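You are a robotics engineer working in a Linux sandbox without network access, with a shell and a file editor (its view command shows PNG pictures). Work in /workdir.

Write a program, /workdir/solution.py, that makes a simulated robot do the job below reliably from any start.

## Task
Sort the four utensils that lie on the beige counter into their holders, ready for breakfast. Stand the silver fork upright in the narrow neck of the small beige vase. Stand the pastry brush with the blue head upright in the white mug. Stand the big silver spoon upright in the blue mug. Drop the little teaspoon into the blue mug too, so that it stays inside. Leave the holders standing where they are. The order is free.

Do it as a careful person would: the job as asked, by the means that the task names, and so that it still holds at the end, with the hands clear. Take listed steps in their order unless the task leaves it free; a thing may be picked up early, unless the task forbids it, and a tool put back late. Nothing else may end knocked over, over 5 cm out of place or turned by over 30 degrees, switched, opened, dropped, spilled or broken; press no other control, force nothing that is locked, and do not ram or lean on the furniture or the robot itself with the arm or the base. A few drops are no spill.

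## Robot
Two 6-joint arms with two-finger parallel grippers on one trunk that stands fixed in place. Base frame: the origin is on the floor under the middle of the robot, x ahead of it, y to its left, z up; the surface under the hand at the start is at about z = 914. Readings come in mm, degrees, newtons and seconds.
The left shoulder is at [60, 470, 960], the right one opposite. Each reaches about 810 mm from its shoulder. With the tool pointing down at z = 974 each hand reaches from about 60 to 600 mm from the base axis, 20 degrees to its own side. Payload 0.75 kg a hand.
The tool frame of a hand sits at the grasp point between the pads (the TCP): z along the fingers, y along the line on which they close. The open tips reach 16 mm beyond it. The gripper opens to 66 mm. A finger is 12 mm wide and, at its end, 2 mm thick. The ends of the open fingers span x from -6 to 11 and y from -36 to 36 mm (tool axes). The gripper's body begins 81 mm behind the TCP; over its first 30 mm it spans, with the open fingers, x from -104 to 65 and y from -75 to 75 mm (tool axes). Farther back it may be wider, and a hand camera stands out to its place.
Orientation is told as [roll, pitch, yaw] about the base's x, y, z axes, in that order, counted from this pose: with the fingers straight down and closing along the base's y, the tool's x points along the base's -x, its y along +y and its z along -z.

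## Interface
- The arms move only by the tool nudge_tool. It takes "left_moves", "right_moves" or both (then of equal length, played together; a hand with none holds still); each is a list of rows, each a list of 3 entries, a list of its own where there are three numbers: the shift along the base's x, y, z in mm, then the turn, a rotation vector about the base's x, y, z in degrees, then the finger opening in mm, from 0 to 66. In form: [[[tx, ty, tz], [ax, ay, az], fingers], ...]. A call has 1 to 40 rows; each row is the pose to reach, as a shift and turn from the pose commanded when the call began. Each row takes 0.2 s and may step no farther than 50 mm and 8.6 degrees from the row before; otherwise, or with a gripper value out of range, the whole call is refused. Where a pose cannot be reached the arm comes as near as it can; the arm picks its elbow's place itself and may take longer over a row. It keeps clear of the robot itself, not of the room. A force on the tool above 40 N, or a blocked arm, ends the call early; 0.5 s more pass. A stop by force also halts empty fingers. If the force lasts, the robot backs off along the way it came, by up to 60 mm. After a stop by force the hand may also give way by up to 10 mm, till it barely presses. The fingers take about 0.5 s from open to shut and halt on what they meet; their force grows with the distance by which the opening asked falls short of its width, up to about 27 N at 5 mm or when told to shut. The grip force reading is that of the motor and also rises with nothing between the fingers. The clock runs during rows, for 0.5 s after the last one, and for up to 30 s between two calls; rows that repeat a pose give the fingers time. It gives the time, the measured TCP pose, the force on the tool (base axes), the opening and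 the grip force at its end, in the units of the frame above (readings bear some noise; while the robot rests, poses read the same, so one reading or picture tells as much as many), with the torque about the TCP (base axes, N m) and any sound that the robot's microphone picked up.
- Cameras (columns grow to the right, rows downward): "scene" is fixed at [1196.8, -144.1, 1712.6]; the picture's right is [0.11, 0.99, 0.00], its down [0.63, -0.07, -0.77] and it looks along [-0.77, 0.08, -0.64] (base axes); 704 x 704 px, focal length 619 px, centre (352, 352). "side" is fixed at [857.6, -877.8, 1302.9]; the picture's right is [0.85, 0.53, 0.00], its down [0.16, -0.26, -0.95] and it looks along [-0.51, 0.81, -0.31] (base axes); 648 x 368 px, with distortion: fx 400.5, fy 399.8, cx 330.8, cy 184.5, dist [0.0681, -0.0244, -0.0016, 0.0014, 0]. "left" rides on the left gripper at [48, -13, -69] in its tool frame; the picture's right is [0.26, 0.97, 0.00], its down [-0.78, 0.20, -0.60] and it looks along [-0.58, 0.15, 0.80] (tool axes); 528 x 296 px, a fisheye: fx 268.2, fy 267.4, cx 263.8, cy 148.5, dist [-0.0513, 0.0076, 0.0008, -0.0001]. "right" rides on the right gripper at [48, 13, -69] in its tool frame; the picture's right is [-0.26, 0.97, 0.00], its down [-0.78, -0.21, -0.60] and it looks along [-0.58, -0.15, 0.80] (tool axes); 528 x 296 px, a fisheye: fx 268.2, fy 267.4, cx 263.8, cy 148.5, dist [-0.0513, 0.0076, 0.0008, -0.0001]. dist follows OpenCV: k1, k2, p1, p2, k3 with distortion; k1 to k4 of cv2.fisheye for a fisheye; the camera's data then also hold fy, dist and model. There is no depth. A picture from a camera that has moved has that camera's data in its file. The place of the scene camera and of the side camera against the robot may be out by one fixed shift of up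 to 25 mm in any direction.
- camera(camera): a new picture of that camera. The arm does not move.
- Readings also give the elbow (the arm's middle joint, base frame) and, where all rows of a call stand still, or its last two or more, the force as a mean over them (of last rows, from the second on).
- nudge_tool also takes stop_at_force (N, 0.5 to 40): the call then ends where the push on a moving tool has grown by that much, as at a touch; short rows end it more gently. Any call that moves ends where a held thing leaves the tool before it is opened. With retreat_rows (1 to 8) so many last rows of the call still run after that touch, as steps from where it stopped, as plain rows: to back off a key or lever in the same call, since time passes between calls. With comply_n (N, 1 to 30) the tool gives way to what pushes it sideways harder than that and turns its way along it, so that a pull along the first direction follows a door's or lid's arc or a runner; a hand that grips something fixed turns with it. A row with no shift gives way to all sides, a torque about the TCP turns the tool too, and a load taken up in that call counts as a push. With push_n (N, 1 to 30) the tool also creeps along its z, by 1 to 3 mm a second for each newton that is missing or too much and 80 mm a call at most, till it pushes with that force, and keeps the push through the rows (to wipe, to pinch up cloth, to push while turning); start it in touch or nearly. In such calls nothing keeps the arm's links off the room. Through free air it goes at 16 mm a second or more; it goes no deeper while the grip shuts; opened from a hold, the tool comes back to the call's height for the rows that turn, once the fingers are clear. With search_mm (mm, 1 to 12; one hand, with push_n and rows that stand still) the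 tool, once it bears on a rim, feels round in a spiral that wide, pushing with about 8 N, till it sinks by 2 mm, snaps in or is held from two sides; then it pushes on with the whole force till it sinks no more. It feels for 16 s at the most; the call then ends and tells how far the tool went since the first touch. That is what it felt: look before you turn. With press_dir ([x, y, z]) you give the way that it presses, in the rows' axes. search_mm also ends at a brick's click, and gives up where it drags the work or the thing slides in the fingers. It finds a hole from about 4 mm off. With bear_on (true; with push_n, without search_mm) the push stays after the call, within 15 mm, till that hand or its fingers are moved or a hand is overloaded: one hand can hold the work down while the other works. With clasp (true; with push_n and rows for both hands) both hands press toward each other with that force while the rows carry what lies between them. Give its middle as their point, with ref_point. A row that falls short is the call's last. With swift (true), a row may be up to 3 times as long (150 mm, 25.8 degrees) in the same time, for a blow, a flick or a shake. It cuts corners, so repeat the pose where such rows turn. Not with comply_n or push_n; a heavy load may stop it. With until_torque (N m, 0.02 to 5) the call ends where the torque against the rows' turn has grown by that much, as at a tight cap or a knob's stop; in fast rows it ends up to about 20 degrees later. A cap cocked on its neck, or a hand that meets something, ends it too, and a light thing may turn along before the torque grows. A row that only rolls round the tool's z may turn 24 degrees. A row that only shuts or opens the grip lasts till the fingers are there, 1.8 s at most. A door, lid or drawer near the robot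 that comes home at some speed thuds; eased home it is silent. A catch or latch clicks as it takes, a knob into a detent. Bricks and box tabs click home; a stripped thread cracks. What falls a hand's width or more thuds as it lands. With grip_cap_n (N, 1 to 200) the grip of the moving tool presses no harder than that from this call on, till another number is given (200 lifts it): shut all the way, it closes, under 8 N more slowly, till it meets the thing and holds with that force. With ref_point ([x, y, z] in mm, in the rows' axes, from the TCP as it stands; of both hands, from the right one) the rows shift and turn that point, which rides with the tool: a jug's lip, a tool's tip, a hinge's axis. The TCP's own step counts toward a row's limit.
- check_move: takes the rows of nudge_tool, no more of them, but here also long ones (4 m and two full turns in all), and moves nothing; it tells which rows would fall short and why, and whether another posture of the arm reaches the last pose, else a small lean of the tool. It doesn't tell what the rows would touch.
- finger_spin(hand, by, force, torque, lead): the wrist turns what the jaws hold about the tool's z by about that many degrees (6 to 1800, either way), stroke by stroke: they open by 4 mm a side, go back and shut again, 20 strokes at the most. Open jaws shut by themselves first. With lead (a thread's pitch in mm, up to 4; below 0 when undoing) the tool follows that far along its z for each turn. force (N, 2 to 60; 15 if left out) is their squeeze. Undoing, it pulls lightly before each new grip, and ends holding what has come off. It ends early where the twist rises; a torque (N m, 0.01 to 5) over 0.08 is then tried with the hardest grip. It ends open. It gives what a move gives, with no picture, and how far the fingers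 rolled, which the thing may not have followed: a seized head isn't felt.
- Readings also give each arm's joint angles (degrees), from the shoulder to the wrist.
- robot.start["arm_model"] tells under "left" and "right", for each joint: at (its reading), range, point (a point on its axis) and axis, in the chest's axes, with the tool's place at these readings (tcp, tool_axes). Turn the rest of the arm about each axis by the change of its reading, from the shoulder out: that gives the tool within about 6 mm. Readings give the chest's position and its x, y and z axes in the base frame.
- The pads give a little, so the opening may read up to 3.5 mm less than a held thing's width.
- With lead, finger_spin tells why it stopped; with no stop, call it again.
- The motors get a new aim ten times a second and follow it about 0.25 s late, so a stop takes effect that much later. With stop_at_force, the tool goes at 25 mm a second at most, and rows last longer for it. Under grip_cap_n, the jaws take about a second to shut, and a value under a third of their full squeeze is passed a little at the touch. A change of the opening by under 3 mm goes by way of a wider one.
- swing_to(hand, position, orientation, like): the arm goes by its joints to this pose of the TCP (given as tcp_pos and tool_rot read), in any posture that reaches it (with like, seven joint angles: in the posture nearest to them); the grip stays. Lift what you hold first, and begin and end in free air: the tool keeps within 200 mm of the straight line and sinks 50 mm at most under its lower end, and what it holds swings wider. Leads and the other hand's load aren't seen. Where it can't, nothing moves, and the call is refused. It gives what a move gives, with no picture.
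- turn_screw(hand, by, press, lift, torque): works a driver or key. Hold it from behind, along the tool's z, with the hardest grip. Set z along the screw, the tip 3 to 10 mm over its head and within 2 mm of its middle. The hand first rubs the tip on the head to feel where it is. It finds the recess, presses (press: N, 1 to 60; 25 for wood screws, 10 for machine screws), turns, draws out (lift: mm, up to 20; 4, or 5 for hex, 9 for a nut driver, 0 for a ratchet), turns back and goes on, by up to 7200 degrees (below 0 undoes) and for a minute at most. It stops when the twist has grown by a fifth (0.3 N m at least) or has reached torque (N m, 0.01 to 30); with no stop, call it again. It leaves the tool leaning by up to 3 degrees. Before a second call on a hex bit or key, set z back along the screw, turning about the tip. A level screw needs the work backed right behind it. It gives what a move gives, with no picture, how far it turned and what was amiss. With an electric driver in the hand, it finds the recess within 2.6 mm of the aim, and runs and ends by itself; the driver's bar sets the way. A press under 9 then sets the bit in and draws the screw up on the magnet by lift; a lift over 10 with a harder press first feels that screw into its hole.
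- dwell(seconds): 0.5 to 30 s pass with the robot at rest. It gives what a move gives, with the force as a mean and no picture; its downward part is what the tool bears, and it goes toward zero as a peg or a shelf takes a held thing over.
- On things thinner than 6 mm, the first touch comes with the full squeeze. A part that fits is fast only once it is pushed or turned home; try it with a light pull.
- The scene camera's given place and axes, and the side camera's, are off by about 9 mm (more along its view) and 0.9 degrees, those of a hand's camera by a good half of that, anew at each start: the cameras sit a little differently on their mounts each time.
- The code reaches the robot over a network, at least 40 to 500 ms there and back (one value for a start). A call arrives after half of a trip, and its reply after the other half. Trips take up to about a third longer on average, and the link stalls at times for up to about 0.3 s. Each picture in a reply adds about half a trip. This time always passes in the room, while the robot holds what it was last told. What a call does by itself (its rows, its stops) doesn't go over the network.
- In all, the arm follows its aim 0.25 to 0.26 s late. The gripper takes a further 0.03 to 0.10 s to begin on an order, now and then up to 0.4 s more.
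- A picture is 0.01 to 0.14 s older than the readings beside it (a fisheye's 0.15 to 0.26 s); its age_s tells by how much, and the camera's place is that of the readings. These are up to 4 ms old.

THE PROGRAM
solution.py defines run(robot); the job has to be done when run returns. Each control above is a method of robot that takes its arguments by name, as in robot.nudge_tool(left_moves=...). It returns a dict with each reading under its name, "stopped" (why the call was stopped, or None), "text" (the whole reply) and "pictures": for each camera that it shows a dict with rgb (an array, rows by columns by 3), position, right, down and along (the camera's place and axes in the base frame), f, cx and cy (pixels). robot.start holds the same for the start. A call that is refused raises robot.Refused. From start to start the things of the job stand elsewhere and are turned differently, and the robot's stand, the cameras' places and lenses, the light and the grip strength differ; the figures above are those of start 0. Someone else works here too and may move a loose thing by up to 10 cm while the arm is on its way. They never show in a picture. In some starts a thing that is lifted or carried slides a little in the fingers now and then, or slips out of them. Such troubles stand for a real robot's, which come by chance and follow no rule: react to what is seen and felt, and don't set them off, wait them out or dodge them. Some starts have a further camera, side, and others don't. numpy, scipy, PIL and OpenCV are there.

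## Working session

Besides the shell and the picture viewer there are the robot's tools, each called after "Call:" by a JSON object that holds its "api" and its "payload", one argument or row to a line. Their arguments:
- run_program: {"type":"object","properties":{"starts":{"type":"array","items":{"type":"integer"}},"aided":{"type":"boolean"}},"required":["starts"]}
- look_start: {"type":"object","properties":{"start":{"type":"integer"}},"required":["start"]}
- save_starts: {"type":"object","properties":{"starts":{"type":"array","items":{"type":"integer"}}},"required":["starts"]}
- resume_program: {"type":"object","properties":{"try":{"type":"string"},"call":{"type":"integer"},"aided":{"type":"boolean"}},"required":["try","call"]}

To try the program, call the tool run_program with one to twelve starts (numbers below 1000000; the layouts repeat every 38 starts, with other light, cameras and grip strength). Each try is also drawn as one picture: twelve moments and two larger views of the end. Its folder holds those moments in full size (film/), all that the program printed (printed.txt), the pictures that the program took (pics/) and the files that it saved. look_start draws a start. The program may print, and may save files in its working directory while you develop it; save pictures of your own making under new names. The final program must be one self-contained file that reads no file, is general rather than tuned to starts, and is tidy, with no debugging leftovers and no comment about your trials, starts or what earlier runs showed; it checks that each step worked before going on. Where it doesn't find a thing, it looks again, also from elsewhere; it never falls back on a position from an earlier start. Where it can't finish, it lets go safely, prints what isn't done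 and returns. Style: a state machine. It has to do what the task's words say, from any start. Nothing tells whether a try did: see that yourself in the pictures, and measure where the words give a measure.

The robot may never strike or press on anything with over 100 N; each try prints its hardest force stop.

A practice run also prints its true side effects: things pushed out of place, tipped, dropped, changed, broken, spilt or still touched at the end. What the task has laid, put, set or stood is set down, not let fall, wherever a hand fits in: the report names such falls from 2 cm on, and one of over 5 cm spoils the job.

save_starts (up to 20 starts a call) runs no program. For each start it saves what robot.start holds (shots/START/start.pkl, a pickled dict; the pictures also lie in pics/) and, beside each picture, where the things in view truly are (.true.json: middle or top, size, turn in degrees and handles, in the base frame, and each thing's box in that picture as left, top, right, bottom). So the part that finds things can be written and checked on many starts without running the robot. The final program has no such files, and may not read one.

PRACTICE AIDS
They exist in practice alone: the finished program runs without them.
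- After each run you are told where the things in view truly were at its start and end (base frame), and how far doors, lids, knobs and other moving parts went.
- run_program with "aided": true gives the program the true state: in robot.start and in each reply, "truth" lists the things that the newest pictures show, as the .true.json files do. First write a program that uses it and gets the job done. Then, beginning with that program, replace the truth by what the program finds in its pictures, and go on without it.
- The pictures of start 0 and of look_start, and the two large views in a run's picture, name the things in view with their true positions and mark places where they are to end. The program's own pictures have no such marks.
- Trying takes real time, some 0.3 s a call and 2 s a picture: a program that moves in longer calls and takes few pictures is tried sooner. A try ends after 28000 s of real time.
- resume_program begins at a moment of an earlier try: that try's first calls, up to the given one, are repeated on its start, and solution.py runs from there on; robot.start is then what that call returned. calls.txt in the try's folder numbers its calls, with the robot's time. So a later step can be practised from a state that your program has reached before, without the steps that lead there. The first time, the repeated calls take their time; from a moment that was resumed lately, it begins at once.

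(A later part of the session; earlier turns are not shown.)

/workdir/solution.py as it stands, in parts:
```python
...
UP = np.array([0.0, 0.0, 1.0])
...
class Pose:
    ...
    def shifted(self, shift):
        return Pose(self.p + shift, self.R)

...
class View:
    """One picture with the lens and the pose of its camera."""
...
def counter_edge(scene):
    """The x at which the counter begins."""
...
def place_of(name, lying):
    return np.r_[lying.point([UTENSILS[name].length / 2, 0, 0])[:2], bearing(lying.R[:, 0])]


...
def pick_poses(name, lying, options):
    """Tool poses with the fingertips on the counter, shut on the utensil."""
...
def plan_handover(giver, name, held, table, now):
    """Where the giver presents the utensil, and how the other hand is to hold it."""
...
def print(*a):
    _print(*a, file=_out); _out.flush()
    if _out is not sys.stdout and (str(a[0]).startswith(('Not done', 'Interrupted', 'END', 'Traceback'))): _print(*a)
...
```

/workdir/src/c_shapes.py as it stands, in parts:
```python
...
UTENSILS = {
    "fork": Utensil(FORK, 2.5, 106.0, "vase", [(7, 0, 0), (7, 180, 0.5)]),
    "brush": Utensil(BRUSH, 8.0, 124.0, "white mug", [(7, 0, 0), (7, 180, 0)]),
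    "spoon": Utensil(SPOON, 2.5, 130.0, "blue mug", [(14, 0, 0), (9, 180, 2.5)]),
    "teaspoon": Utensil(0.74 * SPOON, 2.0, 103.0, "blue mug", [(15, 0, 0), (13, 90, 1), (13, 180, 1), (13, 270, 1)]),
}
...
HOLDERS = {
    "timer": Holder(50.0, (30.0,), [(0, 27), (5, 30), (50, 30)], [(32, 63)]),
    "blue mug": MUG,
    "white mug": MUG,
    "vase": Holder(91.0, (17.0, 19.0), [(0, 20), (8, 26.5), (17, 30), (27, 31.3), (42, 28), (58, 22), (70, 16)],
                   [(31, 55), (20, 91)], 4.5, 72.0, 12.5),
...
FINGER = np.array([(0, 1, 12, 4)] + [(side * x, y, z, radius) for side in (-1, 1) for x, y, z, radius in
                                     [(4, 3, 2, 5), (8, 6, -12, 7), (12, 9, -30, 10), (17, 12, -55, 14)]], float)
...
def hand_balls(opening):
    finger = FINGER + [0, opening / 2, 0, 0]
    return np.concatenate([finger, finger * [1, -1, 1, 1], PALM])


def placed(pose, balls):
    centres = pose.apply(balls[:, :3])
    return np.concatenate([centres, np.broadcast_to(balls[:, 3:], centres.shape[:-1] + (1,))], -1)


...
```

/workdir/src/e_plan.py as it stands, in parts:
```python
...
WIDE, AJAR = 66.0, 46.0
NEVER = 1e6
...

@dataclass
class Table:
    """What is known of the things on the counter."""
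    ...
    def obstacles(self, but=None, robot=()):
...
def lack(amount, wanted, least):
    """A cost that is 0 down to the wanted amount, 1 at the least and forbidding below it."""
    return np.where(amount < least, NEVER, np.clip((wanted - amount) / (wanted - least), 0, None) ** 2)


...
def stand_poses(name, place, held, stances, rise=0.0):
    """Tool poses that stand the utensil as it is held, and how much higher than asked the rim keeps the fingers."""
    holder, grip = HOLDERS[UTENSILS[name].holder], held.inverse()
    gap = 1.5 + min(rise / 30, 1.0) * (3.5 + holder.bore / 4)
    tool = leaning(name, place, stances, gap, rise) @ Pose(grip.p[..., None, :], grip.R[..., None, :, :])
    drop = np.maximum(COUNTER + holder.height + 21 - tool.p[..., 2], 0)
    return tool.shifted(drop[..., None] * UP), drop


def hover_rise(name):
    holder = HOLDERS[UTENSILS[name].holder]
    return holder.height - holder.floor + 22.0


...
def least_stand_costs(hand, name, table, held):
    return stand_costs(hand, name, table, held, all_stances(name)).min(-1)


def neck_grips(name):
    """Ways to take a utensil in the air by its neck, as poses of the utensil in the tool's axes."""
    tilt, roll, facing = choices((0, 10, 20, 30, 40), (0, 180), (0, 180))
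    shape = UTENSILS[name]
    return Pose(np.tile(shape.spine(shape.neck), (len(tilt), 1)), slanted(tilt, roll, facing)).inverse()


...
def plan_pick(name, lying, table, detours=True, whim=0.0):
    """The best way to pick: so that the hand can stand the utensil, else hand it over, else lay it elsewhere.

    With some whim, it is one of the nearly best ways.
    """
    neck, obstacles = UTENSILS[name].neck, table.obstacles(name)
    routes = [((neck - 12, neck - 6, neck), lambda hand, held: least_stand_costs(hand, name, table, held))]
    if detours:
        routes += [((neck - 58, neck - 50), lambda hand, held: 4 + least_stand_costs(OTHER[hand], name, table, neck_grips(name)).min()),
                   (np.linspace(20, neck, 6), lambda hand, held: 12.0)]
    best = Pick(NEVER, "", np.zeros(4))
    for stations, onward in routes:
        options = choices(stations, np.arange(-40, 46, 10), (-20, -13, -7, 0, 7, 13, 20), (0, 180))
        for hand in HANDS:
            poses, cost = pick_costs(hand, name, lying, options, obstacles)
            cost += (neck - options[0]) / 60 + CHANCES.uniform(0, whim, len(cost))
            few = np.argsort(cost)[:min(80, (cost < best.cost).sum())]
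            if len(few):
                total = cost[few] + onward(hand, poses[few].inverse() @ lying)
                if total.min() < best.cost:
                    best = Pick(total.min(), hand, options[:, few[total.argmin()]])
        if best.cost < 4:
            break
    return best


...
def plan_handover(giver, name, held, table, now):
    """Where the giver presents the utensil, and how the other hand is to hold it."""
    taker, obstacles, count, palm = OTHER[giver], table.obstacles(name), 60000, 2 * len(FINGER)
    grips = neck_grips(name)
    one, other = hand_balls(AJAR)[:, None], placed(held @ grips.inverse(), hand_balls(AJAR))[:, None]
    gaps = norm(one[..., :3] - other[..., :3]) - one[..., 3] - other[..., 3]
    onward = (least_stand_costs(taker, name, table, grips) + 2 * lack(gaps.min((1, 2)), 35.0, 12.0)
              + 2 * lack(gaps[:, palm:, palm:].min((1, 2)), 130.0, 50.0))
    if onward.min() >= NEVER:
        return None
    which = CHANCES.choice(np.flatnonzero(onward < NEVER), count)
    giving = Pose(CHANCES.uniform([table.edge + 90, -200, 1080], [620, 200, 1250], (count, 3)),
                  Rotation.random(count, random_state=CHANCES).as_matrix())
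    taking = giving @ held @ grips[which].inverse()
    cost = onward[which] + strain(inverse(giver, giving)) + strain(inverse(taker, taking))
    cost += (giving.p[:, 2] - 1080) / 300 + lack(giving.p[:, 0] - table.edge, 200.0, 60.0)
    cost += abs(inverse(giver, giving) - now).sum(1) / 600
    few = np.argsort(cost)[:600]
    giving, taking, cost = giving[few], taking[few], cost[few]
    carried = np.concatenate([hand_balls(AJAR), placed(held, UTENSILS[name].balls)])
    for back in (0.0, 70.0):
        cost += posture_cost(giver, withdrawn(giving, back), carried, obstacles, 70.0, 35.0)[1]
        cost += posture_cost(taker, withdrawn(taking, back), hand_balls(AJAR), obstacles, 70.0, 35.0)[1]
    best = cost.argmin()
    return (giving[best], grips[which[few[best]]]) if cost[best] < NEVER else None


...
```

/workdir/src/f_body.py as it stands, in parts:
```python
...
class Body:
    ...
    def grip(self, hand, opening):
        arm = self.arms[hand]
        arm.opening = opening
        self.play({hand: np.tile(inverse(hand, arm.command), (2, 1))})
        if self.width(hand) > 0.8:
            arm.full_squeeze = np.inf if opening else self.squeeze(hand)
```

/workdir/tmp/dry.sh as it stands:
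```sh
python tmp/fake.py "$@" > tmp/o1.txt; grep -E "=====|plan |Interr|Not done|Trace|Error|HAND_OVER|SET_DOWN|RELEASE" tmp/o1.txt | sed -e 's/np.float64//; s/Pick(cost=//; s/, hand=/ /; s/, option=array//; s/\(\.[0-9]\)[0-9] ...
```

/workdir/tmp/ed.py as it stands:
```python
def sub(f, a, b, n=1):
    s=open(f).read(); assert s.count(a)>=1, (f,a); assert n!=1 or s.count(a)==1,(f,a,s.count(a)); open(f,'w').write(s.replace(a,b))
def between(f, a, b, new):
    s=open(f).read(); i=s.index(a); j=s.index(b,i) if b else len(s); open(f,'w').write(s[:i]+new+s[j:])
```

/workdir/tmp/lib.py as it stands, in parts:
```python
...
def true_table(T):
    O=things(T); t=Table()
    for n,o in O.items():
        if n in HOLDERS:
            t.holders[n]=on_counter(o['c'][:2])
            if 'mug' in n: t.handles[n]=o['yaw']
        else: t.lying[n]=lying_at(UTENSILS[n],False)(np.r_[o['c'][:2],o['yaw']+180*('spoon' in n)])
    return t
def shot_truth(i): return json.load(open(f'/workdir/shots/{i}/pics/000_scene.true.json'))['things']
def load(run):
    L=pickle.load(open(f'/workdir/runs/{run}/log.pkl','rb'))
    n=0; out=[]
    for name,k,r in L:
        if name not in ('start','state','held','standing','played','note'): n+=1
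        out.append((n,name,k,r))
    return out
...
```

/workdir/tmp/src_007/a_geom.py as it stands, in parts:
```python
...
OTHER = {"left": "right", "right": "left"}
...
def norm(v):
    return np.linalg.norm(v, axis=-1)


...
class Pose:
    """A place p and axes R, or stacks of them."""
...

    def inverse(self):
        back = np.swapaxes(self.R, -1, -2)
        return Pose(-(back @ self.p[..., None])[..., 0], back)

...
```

```bash
cd /workdir && PYTHONPATH=tmp python - <<'E'
from ed import *
f='src/e_plan.py'
sub(f, '''@dataclass
class Pick:''', '''def passing_costs(giver, name, table, held):
    """What it costs the other hand to take the utensil by each of the neck grips, and to stand it."""
    grips, balls, palm = neck_grips(name), hand_balls(AJAR), 2 * len(FINGER)
    taking = placed(held[..., None] @ grips.inverse(), balls)[..., None, :, :]
    gaps = norm(balls[:, None, :3] - taking[..., :3]) - balls[:, None, 3] - taking[..., 3]
    closeness = lack(gaps.min((-1, -2)), 35.0, 12.0) + lack(gaps[..., palm:, palm:].min((-1, -2)), 130.0, 50.0)
    return least_stand_costs(OTHER[giver], name, table, grips) + 2 * closeness


@dataclass
class Pick:'''.replace('held[..., None]','held.spread()'))
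sub(f, '''lambda hand, held: 4 + least_stand_costs(OTHER[hand], name, table, neck_grips(name)).min()),''', '''lambda hand, held: 4 + passing_costs(hand, name, table, held).min(-1)),''')
between(f, '''    taker, obstacles, count, palm = OTHER''', '''    if onward.min() >= NEVER''', '''    taker, obstacles, count = OTHER[giver], table.obstacles(name), 60000
    grips, onward = neck_grips(name), passing_costs(giver, name, table, held)
''')
sub(f, '''    holder, grip = HOLDERS[UTENSILS[name].holder], held.inverse()
''', '''    holder = HOLDERS[UTENSILS[name].holder]
''')
sub(f, '''@ Pose(grip.p[..., None, :], grip.R[..., None, :, :])''', '''@ held.inverse().spread()''')
sub('src/a_geom.py', '''    def inverse(self):
        back''', '''    def spread(self):
        """With one more stack axis, so that each pose meets all of another stack."""
        return Pose(self.p[..., None, :], self.R[..., None, :, :])

    def inverse(self):
        back''')
E
./build.sh; (bash tmp/dry.sh 0 1 2 3 4 5 6 7 8 9 10 11 12 13 14 15 16 17 18 19)
```

```text
1914 solution.py

 0  fork 0.4 R[106 10 0 0] > [240 7 0 0]  brush 2.6 R[124 40 -7 180] > [250 7 0 0]  spoon 4.9 L[ 80 -20 0 0] HAND SET_DOWN spoon L None  spoon 0.0 L[130 0 0 0]  spoon 5.0 L[ 72 -20 0 0] HAND SET_DOWN spoon L None  spoon 0.5 L[124 0 -7 0]  spoon 5.2 L[ 72 -20 0 0] HAND > [260 9 180 2.5]  teaspoon 1.3 L[103 20 0 0] > [80 15 0 0] 
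 1  fork 5.5 R[ 56 -10 0 180] HAND > [110 7 180 0.5]  brush 0.4 R[124 40 0 180] > [120 7 180 0]  spoon 0.9 L[130 40 7 180] > [110 14 0 0]  teaspoon 2.8 L[103 20 0 180] > [280 13 270 1] 
 2  fork 5.5 R[ 56 -10 0 0] HAND > [300 7 0 0]  brush 0.1 R[124 30 0 180] > [100 7 180 0]  spoon 7.3 L[ 80 -20 0 0] HAND > [200 9 180 2.5]  teaspoon 1.8 L[103 20 0 0] > [60 15 0 0] 
 3  fork 0.4 R[106 10 0 0] > [250 7 0 0]  brush 0.0 R[124 10 0 180] > [110 7 180 0]  spoon 7.3 L[ 80 -20 0 0] HAND > [200 9 180 2.5]  teaspoon 2.5 L[103 20 0 180] > [20 13 90 1] 
 4  fork 6.0 R[ 56 -10 0 0] HAND > [120 7 180 0.5]  brush 1.4 R[118 -10 7 0] > [170 7 0 0]  spoon 0.0 L[130 20 0 180] > [100 14 0 0]  teaspoon 2.8 L[103 10 0 0] > [210 15 0 0] 
 5  fork 0.4 R[106 10 0 0] > [240 7 0 0]  brush 0.0 R[124 10 0 0] > [160 7 0 0]  spoon 0.4 L[130 30 0 180] > [90 14 0 0]  teaspoon 2.7 L[103 20 0 0] > [200 15 0 0] 
 6  fork 0.4 R[106 -10 0 0] > [270 7 0 0]  brush 0.0 R[124 0 0 0] > [290 7 0 0]  spoon 0.6 L[130 40 0 180] > [100 14 0 0]  teaspoon 2.9 L[103 20 0 180] > [260 13 270 1] 
 7  fork 6.1 R[ 56 -10 -7 0] HAND > [310 7 0 0]  brush 0.6 L[124 40 0 180] > [140 7 0 0]  spoon 0.0 L[130 20 0 180] > [90 14 0 0]  teaspoon 2.8 L[103 20 0 180] > [270 13 270 1] 
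 8  fork 0.4 R[106 10 0 0] > [260 7 0 0]  brush 0.5 R[124 -10 0 0] > [160 7 0 0]  spoon 0.0 L[130 20 0 180] > [90 14 0 0]  teaspoon 2.4 L[103 20 0 0] > [210 15 0 0] 
 9  fork 5.7 R[ 56 -20 0 0] HAND > [120 7 180 0.5]  brush 0.0 R[124 10 0 0] > [260 7 0 0]  spoon 0.1 L[130 0 0 0] > [80 14 0 0]  teaspoon 2.2 L[103 20 0 0] > [210 15 0 0] 
 10  fork 0.4 R[106 -10 0 0] > [250 7 0 0]  brush 0.1 R[124 30 0 180] > [270 7 0 0]  spoon 0.0 L[130 0 0 0] > [100 14 0 0]  teaspoon 3.3 L[103 20 0 180] > [240 13 270 1] 
 11  fork 5.9 R[ 56 -20 0 180] HAND > [130 7 180 0.5]  brush 2.1 R[112 -10 7 0] > [170 7 0 0]  spoon 3.0 L[130 20 13 180] > [100 14 0 0]  teaspoon 2.9 L[103 20 0 180] > [260 13 270 1] 
 12  fork 0.4 R[106 -10 0 0] > [280 7 0 0]  brush 0.0 R[124 0 0 0] > [290 7 0 0]  spoon 0.0 L[130 0 0 0] > [70 14 0 0]  teaspoon 2.2 L[103 20 0 0] > [210 15 0 0] 
 13  fork 0.4 R[106 0 0 0] > [240 7 0 0]  brush 0.1 R[118 20 0 180] > [300 7 0 0]  spoon 5.3 L[ 80 -10 0 0] HAND > [30 14 0 0]  teaspoon 1.8 L[103 20 0 0] > [190 15 0 0] 
 14  fork 0.4 R[106 10 0 0] > [260 7 0 0]  brush 3.9 R[124 30 13 180] > [330 7 180 0]  spoon 0.2 L[124 0 0 0] > [200 14 0 0]  teaspoon 2.4 L[103 0 0 0] > [60 15 0 0] 
 15  fork 0.5 R[106 20 0 180] > [190 7 0 0]  brush 0.0 R[124 -10 0 0] > [290 7 0 0]  spoon 1.6 L[130 -10 -7 0] > [180 14 0 0]  teaspoon 2.3 L[103 20 0 0] > [50 15 0 0] 
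 16  fork 0.5 R[106 20 0 180] > [260 7 0 0]  brush 0.0 R[124 0 0 0] > [270 7 0 0]  spoon 1.6 L[124 0 -13 0] > [90 14 0 0]  teaspoon 3.1 L[103 10 0 0] > [190 15 0 0] 
 17  fork 0.5 R[106 0 0 0] > [240 7 0 0]  brush 0.1 R[124 30 0 180] > [280 7 0 0]  spoon 0.0 L[130 0 0 0] > [80 14 0 0]  teaspoon 2.2 L[103 20 0 0] > [210 15 0 0] 
 18  fork 0.4 R[106 -10 0 0] > [240 7 0 0]  brush 0.1 R[124 30 0 180] > [120 7 180 0]  spoon 0.9 L[124 0 -7 0] > [210 14 0 0]  teaspoon 2.4 L[103 0 0 0] > [70 15 0 0] 
 19  fork 0.4 R[106 -10 0 0] > [250 7 0 0]  brush 0.1 R[124 30 0 0] > [270 7 0 0]  spoon 0.0 L[130 10 0 0] > [90 14 0 0]  teaspoon 2.9 L[103 20 0 180] > [250 13 270 1]
```

```bash
cd /workdir && awk '/===== 0/,/===== 1/' tmp/o1.txt | grep -n -A26 "HAND_OVER" | head -70
```

```text
95:[64] t=180 real=9 cpu=10 HAND_OVER spoon left None
96-[64] t=180 real=10 cpu=10 SET_DOWN spoon left None
97-   [65] glide l vias 0 to [ 17.  32.  55. -19.  92.  85.] err [-0.42 -0.01  0.64]
98-   [66] reach l [585.51 554.74 944.21] err [ 0.04 -0.01 -0.45] 0.0 F 0 w 5.0
99-   [68] reach l [584.94 554.57 930.31] err [-0.05 -0.03 -1.95] 0.2 F 0 w 5.0
100-   [70] grip l 46 -> 46.0/20.0 F 0 z 928.4
101-   [71] reach l [ 572.6   552.58 1010.31] err [-0.11 -0.02  0.43] 0.0 F 0 w 46.0
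102-[71] t=194 real=18 cpu=19 CHOOSE spoon left None
103-   plan spoon Pick(cost=np.float64(0.02345485372980299), hand='left', option=array([130.,   0.,   0.,   0.]))
104-[71] t=194 real=19 cpu=19 APPROACH spoon left [130.   0.   0.   0.]
105-   [72] glide l vias 0 to [  4.  40.  40.   0. 101.  73.] err [ 0.   -0.07 -0.45]
106-   [72] lying q=0.70
107-[72] t=196 real=19 cpu=19 CHOOSE spoon left None
108-   plan spoon Pick(cost=np.float64(5.036336571844596), hand='left', option=array([ 72., -20.,   0.,   0.]))
109-[72] t=196 real=21 cpu=21 APPROACH spoon left [ 72. -20.   0.   0.]
110-   [73] glide l vias 0 to [-36.  38.  44.  10.  81. -29.] err [-0.35  0.05  0.59]
111-   [73] lying q=0.70
112-[73] t=199 real=21 cpu=21 GRASP spoon left [ 72. -20.   0.   0.]
113-   [74] reach l [567.19 143.8  960.84] err [-0.54 -0.92 -0.48] 0.1 F 0 w 46.0
114-   [74] lying q=0.70
115-   [75] reach l [567.57 143.53 946.82] err [-0.58 -0.88  0.37] 0.1 F 0 w 25.0
116-   [77] reach l [567.19 143.8  932.84] err [-0.24  0.24 -6.2 ] 0.6 F 0 w 25.0
117-   [78] grip l 0 -> 5.0/20.0 F 0 z 926.6
118-   [79] reach l [567.19 143.8  962.84] err [0.28 0.48 0.4 ] 0.1 F 0 w 5.0
119-   [80] reach l [ 556.68  150.56 1012.84] err [0.68 1.1  0.1 ] 0.1 F 0 w 5.0
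120-[80] t=211 real=21 cpu=21 ROUTE spoon left None
121:[80] t=211 real=21 cpu=21 HAND_OVER spoon left None
122-[80] t=211 real=22 cpu=22 SET_DOWN spoon left None
123-   [81] glide l vias 0 to [  1.  13.  85.  10.  65. -31.] err [-0.3  -0.01  0.37]
124-   [82] reach l [554.05 510.65 944.3 ] err [ 0.03  0.01 -0.36] 0.0 F 0 w 5.0
125-   [84] reach l [553.41 510.64 930.31] err [-0.08  0.01 -1.99] 0.2 F 0 w 5.0
126-   [86] grip l 46 -> 46.0/20.0 F 0 z 928.3
127-   [87] reach l [ 540.95  509.61 1010.31] err [-0.16  0.89  0.35] 0.1 F 0 w 46.0
128-[87] t=225 real=31 cpu=31 CHOOSE spoon left None
129-   plan spoon Pick(cost=np.float64(0.5420651189184161), hand='left', option=array([124.,   0.,  -7.,   0.]))
130-[87] t=225 real=31 cpu=31 APPROACH spoon left [124.   0.  -7.   0.]
131-   [88] glide l vias 0 to [ 10.  36.  46.  -7.  96. -20.] err [-0.2  -0.   -0.02]
132-   [88] lying q=0.70
133-[88] t=227 real=31 cpu=31 CHOOSE spoon left None
134-   plan spoon Pick(cost=np.float64(5.2301269677304925), hand='left', option=array([ 72., -20.,   0.,   0.]))
135-[88] t=227 real=34 cpu=33 APPROACH spoon left [ 72. -20.   0.   0.]
136-   [89] glide l vias 0 to [-36.  38.  44.  10.  81. -29.] err [-0.17  0.01 -0.02]
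137-   [89] lying q=0.70
138-[89] t=231 real=34 cpu=34 GRASP spoon left [ 72. -20.   0.   0.]
139-   [90] reach l [567.19 143.8  960.84] err [-0.48 -0.8  -0.  ] 0.1 F 0 w 46.0
140-   [90] lying q=0.70
141-   [91] reach l [567.57 143.53 946.82] err [-0.52 -0.77  0.36] 0.1 F 0 w 25.0
142-   [93] reach l [567.19 143.8  932.84] err [-0.45 -0.08 -6.2 ] 0.6 F 0 w 25.0
143-   [94] grip l 0 -> 5.0/20.0 F 0 z 926.6
144-   [95] reach l [567.19 143.8  962.84] err [0.15 0.27 0.4 ] 0.0 F 0 w 5.0
145-   [96] reach l [ 556.68  150.56 1012.84] err [0.55 0.9  0.1 ] 0.1 F 0 w 5.0
146-[96] t=243 real=34 cpu=34 ROUTE spoon left None
147:[96] t=243 real=34 cpu=34 HAND_OVER spoon left None
148-   [97] glide l vias 0 to [-23.  43.  35. -87.  67. 144.] err [-0.17  0.01  0.02]
149-   [98] glide r vias 0 to [31. 23. 60. 77. 51. 38.] err [ 0.25 -0.4   1.87]
150-   [98] reach r [ 497.54  -35.36 1232.74] err [ 0.25 -0.4   1.87] 0.3 F 0 w 46.0
151-   [99] reach r [ 504.42    3.86 1228.88] err [-0.02  0.05 -0.14] 0.0 F 0 w 46.0
152-   [100] reach r [ 509.58   33.27 1225.98] err [-0.    0.06 -0.11] 0.0 F 0 w 46.0
153-   [102] grip r 0 -> 5.0/20.0 F 0 z 1225.9
154-   [104] grip l 46 -> 46.0/20.0 F 0 z 1203.4
155-   [105] reach l [ 558.84  127.59 1201.56] err [-0.18  0.05  0.53] 0.1 F 0 w 46.0
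156-   [106] glide l vias 0 to [  0. -19.  91.   0. 108.   0.] err [-0.24 -0.01  0.12]
157-[106] t=273 real=36 cpu=35 ROUTE spoon right None
158-[106] t=273 real=36 cpu=35 CARRY spoon right [260.    9.  180.    2.5]
159-   [107] glide r vias 1 to [ 41.  12.  72.  54.  46. 121.] err [ 0.75 -1.93  2.32]
160-[107] t=278 real=36 cpu=36 WATCH spoon right [260.    9.  180.    2.5]
161-   [109] glide l vias 0 to [-77. -11. 125. 120.  59.  46.] err [-0.07 -0.01 -0.06]
162-[109] t=286 real=37 cpu=36 AIM spoon right [260.    9.  180.    2.5]
163-   [110] reach r [ 408.43   -7.18 1157.83] err [-0.7   1.1  -0.59] 0.5 F 0 w 5.0
164-[110] t=289 real=37 cpu=36 LOWER spoon right [260.    9.  180.    2.5]
```

```bash
cd /workdir && cat > tmp/t25.py <<'E'
import sys; sys.path.insert(0,'/workdir/tmp')
DRY=1
exec(open('/workdir/solution.py').read())
from lib import true_table, shot_truth
for lay,name,hand,opts in [(0,'spoon','left',([80,-20,0,0],[72,-20,0,0],[80,0,0,0])),(2,'spoon','left',([80,-20,0,0],)),(13,'spoon','left',([80,-10,0,0],)),(7,'fork','right',([56,-10,0,0],))]:
  T=true_table(shot_truth(lay)); T.edge=min(p.p[0] for p in T.lying.values())-30
  lying=T.lying[name]; print(lay,T.edge,T.holders)
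  for opt in opts:
    for dz in (0,-5.5):
        tool=pick_poses(name,lying,np.array(opt,float)[:,None])[0].shifted(dz*UP)
        held=tool.inverse()@lying
        on=passing_costs(hand,name,T,held)
        r=[plan_handover(hand,name,held,T,inverse(hand,tool)) for _ in range(5)]
        print(opt,dz,np.minimum(on,99).reshape(5,4)[:,2:].ravel(),[x is not None and (x[0].p.round().tolist()) for x in r])
E
python tmp/t25.py
```

```text
0 461.06727220147314 {'blue mug': array([413.69,  22.69, 914.  ]), 'vase': array([ 688., -122.,  914.]), 'white mug': array([ 533.73, -118.96,  914.  ])}
[80, -20, 0, 0] 0 [2.59 0.09 0.47 0.02 0.04 0.04 1.2  2.55 2.6  2.6 ] [[565.0, -38.0, 1137.0], [552.0, 83.0, 1146.0], [552.0, 49.0, 1137.0], [566.0, 43.0, 1154.0], [554.0, -25.0, 1144.0]]
[80, -20, 0, 0] -5.5 [2.65 0.15 0.51 0.06 0.05 0.05 1.19 2.54 2.6  2.6 ] [[552.0, 2.0, 1149.0], [576.0, 36.0, 1142.0], [557.0, -21.0, 1129.0], [591.0, -11.0, 1172.0], [564.0, 85.0, 1095.0]]
[72, -20, 0, 0] 0 [2.5  0.   0.45 0.   0.03 0.03 1.15 2.5  2.5  2.5 ] [[553.0, -5.0, 1158.0], [568.0, 40.0, 1118.0], [561.0, 44.0, 1138.0], [555.0, 51.0, 1144.0], [557.0, -3.0, 1136.0]]
[72, -20, 0, 0] -5.5 [2.5  0.   0.45 0.   0.03 0.03 1.15 2.5  2.5  2.5 ] [[553.0, -22.0, 1128.0], [555.0, -10.0, 1151.0], [552.0, -23.0, 1150.0], [551.0, 87.0, 1139.0], [568.0, 78.0, 1205.0]]
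[80, 0, 0, 0] 0 [2.57 0.07 0.53 0.08 0.18 0.18 1.39 2.74 2.82 2.89] [[551.0, -39.0, 1138.0], [562.0, -29.0, 1135.0], [558.0, 50.0, 1170.0], [558.0, 56.0, 1095.0], [573.0, 12.0, 1180.0]]
[80, 0, 0, 0] -5.5 [2.66 0.16 0.6  0.16 0.24 0.24 1.47 2.83 2.94 3.06] [[564.0, 62.0, 1136.0], [554.0, 46.0, 1106.0], [571.0, 22.0, 1192.0], [566.0, 33.0, 1171.0], [589.0, 83.0, 1171.0]]
2 424.16985361438265 {'blue mug': array([485.85, 114.85, 914.  ]), 'vase': array([615., 122., 914.]), 'white mug': array([439.4 , -66.66, 914.  ])}
[80, -20, 0, 0] 0 [ 2.59 99.    2.52  3.44  2.51  2.51  2.56  2.56  2.93  3.16] [[523.0, -24.0, 1129.0], [531.0, -68.0, 1140.0], [525.0, -24.0, 1138.0], [546.0, 43.0, 1130.0], [535.0, 55.0, 1154.0]]
[80, -20, 0, 0] -5.5 [ 2.65 99.    2.56  3.48  2.53  2.53  2.55  2.55  2.93  3.16] [[542.0, 39.0, 1138.0], [536.0, -48.0, 1153.0], [544.0, -41.0, 1170.0], [527.0, 64.0, 1149.0], [525.0, -73.0, 1156.0]]
13 308.06053785973666 {'blue mug': array([458.27,  83.96, 914.  ]), 'vase': array([630.,  22., 914.]), 'white mug': array([386.87, -92.01, 914.  ])}
[80, -10, 0, 0] 0 [3.7  0.49 3.12 4.26 2.66 3.32 2.59 3.13 2.85 3.09] [[505.0, -45.0, 1133.0], [464.0, -16.0, 1179.0], [460.0, -85.0, 1204.0], [533.0, 41.0, 1144.0], [482.0, 11.0, 1183.0]]
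[80, -10, 0, 0] -5.5 [3.76 0.55 3.13 4.27 2.7  3.36 2.65 3.2  2.94 3.18] [[498.0, -70.0, 1157.0], [485.0, -50.0, 1170.0], [504.0, -47.0, 1130.0], [475.0, -99.0, 1143.0], [493.0, 62.0, 1193.0]]
7 384.73082723026647 {'blue mug': array([350.51, 137.96, 914.  ]), 'vase': array([670., 125., 914.]), 'white mug': array([359.59, -33.04, 914.  ])}
[56, -10, 0, 0] 0 [ 1.97 99.    1.27  1.66  0.9   0.94  1.32  1.32  1.7   1.7 ] [[512.0, -47.0, 1108.0], [553.0, -73.0, 1157.0], [500.0, -32.0, 1084.0], [532.0, 29.0, 1138.0], [563.0, 14.0, 1105.0]]
[56, -10, 0, 0] -5.5 [ 2.05 99.    1.3   1.69  0.92  0.96  1.35  1.35  1.75  1.75] [[560.0, -84.0, 1094.0], [525.0, -81.0, 1094.0], [533.0, -10.0, 1103.0], [554.0, 33.0, 1105.0], [535.0, 3.0, 1105.0]]
```

```bash
cd /workdir && sed -i "/G\['counter_edge'\]/d" tmp/fake.py && python - <<'E'
import sys; sys.path.insert(0,'/workdir/tmp')
DRY=1
exec(open('/workdir/solution.py').read())
from lib import true_table, shot_truth
for i in range(20):
    s=pickle.load(open(f'/workdir/shots/{i}/start.pkl','rb')); T=true_table(shot_truth(i))
    print(i, counter_edge(View('scene',s['pictures']['scene'])), {n:p[:2].round().tolist() for n,p in T.holders.items()}, {n:place_of(n,p).round().tolist() for n,p in T.lying.items()})
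E
bash tmp/dry.sh 0 13
```

```text
0 273.0 {'blue mug': [414.0, 23.0], 'vase': [688.0, -122.0], 'white mug': [534.0, -119.0]} {'spoon': [590.0, 141.0, -7.0], 'fork': [513.0, -432.0, 77.0], 'brush': [571.0, -205.0, -179.0], 'teaspoon': [459.0, 263.0, -140.0]}
1 258.0 {'blue mug': [417.0, 161.0], 'vase': [613.0, 125.0], 'white mug': [323.0, -47.0]} {'spoon': [450.0, 253.0, 180.0], 'fork': [441.0, -253.0, -153.0], 'brush': [574.0, -80.0, 170.0], 'teaspoon': [496.0, 446.0, 153.0]}
2 363.0 {'blue mug': [486.0, 115.0], 'vase': [615.0, 122.0], 'white mug': [439.0, -67.0]} {'spoon': [643.0, 269.0, -16.0], 'fork': [429.0, -290.0, -110.0], 'brush': [609.0, -154.0, 169.0], 'teaspoon': [487.0, 350.0, 62.0]}
3 234.0 {'blue mug': [417.0, 125.0], 'vase': [580.0, 58.0], 'white mug': [421.0, -14.0]} {'spoon': [583.0, 214.0, -79.0], 'fork': [430.0, -285.0, -179.0], 'brush': [513.0, -177.0, -156.0], 'teaspoon': [337.0, 328.0, 152.0]}
4 282.0 {'blue mug': [494.0, 80.0], 'vase': [666.0, 62.0], 'white mug': [521.0, -20.0]} {'spoon': [459.0, 200.0, 163.0], 'fork': [496.0, -272.0, -35.0], 'brush': [550.0, -149.0, 5.0], 'teaspoon': [537.0, 372.0, -76.0]}
5 291.0 {'blue mug': [429.0, 64.0], 'vase': [617.0, 21.0], 'white mug': [395.0, -89.0]} {'spoon': [427.0, 148.0, -175.0], 'fork': [449.0, -303.0, 45.0], 'brush': [438.0, -170.0, 0.0], 'teaspoon': [439.0, 351.0, 122.0]}
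6 264.0 {'blue mug': [443.0, 106.0], 'vase': [536.0, -53.0], 'white mug': [379.0, -15.0]} {'spoon': [450.0, 183.0, 180.0], 'fork': [368.0, -300.0, 87.0], 'brush': [458.0, -292.0, 80.0], 'teaspoon': [406.0, 293.0, -127.0]}
7 252.0 {'blue mug': [351.0, 138.0], 'vase': [670.0, 125.0], 'white mug': [360.0, -33.0]} {'spoon': [550.0, 225.0, 168.0], 'fork': [568.0, -263.0, 119.0], 'brush': [470.0, -66.0, 90.0], 'teaspoon': [399.0, 316.0, 103.0]}
8 309.0 {'blue mug': [430.0, 98.0], 'vase': [590.0, -2.0], 'white mug': [429.0, -57.0]} {'spoon': [594.0, 186.0, -177.0], 'fork': [417.0, -257.0, -54.0], 'brush': [500.0, -134.0, 0.0], 'teaspoon': [476.0, 349.0, 120.0]}
9 231.0 {'blue mug': [533.0, 144.0], 'vase': [674.0, 134.0], 'white mug': [559.0, 40.0]} {'spoon': [604.0, 272.0, -174.0], 'fork': [557.0, -291.0, 61.0], 'brush': [457.0, -51.0, 174.0], 'teaspoon': [606.0, 470.0, -152.0]}
10 273.0 {'blue mug': [552.0, -44.0], 'vase': [670.0, -155.0], 'white mug': [331.0, -117.0]} {'spoon': [450.0, 104.0, 180.0], 'fork': [566.0, -305.0, 76.0], 'brush': [371.0, -228.0, -166.0], 'teaspoon': [395.0, 207.0, -154.0]}
11 291.0 {'blue mug': [451.0, 183.0], 'vase': [685.0, 151.0], 'white mug': [374.0, 39.0]} {'spoon': [500.0, 264.0, 180.0], 'fork': [527.0, -242.0, -69.0], 'brush': [513.0, -84.0, -3.0], 'teaspoon': [418.0, 389.0, 152.0]}
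12 312.0 {'blue mug': [381.0, 77.0], 'vase': [520.0, 15.0], 'white mug': [412.0, -40.0]} {'spoon': [501.0, 164.0, 180.0], 'fork': [488.0, -375.0, -85.0], 'brush': [393.0, -201.0, 25.0], 'teaspoon': [482.0, 300.0, 36.0]}
13 267.0 {'blue mug': [458.0, 84.0], 'vase': [630.0, 22.0], 'white mug': [387.0, -92.0]} {'spoon': [597.0, 236.0, -34.0], 'fork': [533.0, -224.0, -24.0], 'brush': [558.0, -94.0, -163.0], 'teaspoon': [349.0, 418.0, 81.0]}
14 288.0 {'blue mug': [421.0, 24.0], 'vase': [577.0, 14.0], 'white mug': [423.0, -94.0]} {'spoon': [466.0, 139.0, -1.0], 'fork': [404.0, -304.0, -48.0], 'brush': [418.0, -170.0, 0.0], 'teaspoon': [490.0, 226.0, -4.0]}
15 249.0 {'blue mug': [359.0, 113.0], 'vase': [555.0, 27.0], 'white mug': [428.0, -90.0]} {'spoon': [543.0, 187.0, -18.0], 'fork': [576.0, -278.0, -108.0], 'brush': [413.0, -224.0, 14.0], 'teaspoon': [463.0, 351.0, 125.0]}
16 312.0 {'blue mug': [480.0, -25.0], 'vase': [609.0, -128.0], 'white mug': [515.0, -137.0]} {'spoon': [476.0, 75.0, 17.0], 'fork': [435.0, -424.0, 176.0], 'brush': [410.0, -258.0, 11.0], 'teaspoon': [508.0, 244.0, -93.0]}
17 258.0 {'blue mug': [371.0, 141.0], 'vase': [631.0, 34.0], 'white mug': [430.0, 1.0]} {'spoon': [475.0, 326.0, 105.0], 'fork': [372.0, -303.0, -42.0], 'brush': [407.0, -77.0, -179.0], 'teaspoon': [556.0, 342.0, 89.0]}
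18 342.0 {'blue mug': [502.0, 105.0], 'vase': [604.0, -13.0], 'white mug': [398.0, -104.0]} {'spoon': [414.0, 192.0, 5.0], 'fork': [509.0, -311.0, 130.0], 'brush': [624.0, -151.0, -162.0], 'teaspoon': [551.0, 335.0, -47.0]}
19 249.0 {'blue mug': [496.0, 34.0], 'vase': [645.0, -69.0], 'white mug': [343.0, -81.0]} {'spoon': [496.0, 261.0, 180.0], 'fork': [453.0, -400.0, -73.0], 'brush': [372.0, -196.0, -172.0], 'teaspoon': [321.0, 285.0, -78.0]}

 0  fork 0.4 R[106 10 0 0] > [240 7 0 0]  brush 2.6 R[124 40 -7 180] > [250 7 0 0]  spoon 4.9 L[ 80 -20 0 0] HAND > [80 14 0 0]  teaspoon 2.5 L[103 20 0 0] > [200 15 0 0] 
 13  fork 0.4 R[106 0 0 0] > [240 7 0 0]  brush 0.1 R[118 20 0 180] > [300 7 0 0]  spoon 5.3 L[ 80 -10 0 0] HAND > [30 14 0 0]  teaspoon 1.8 L[103 20 0 0] > [190 15 0 0]
```

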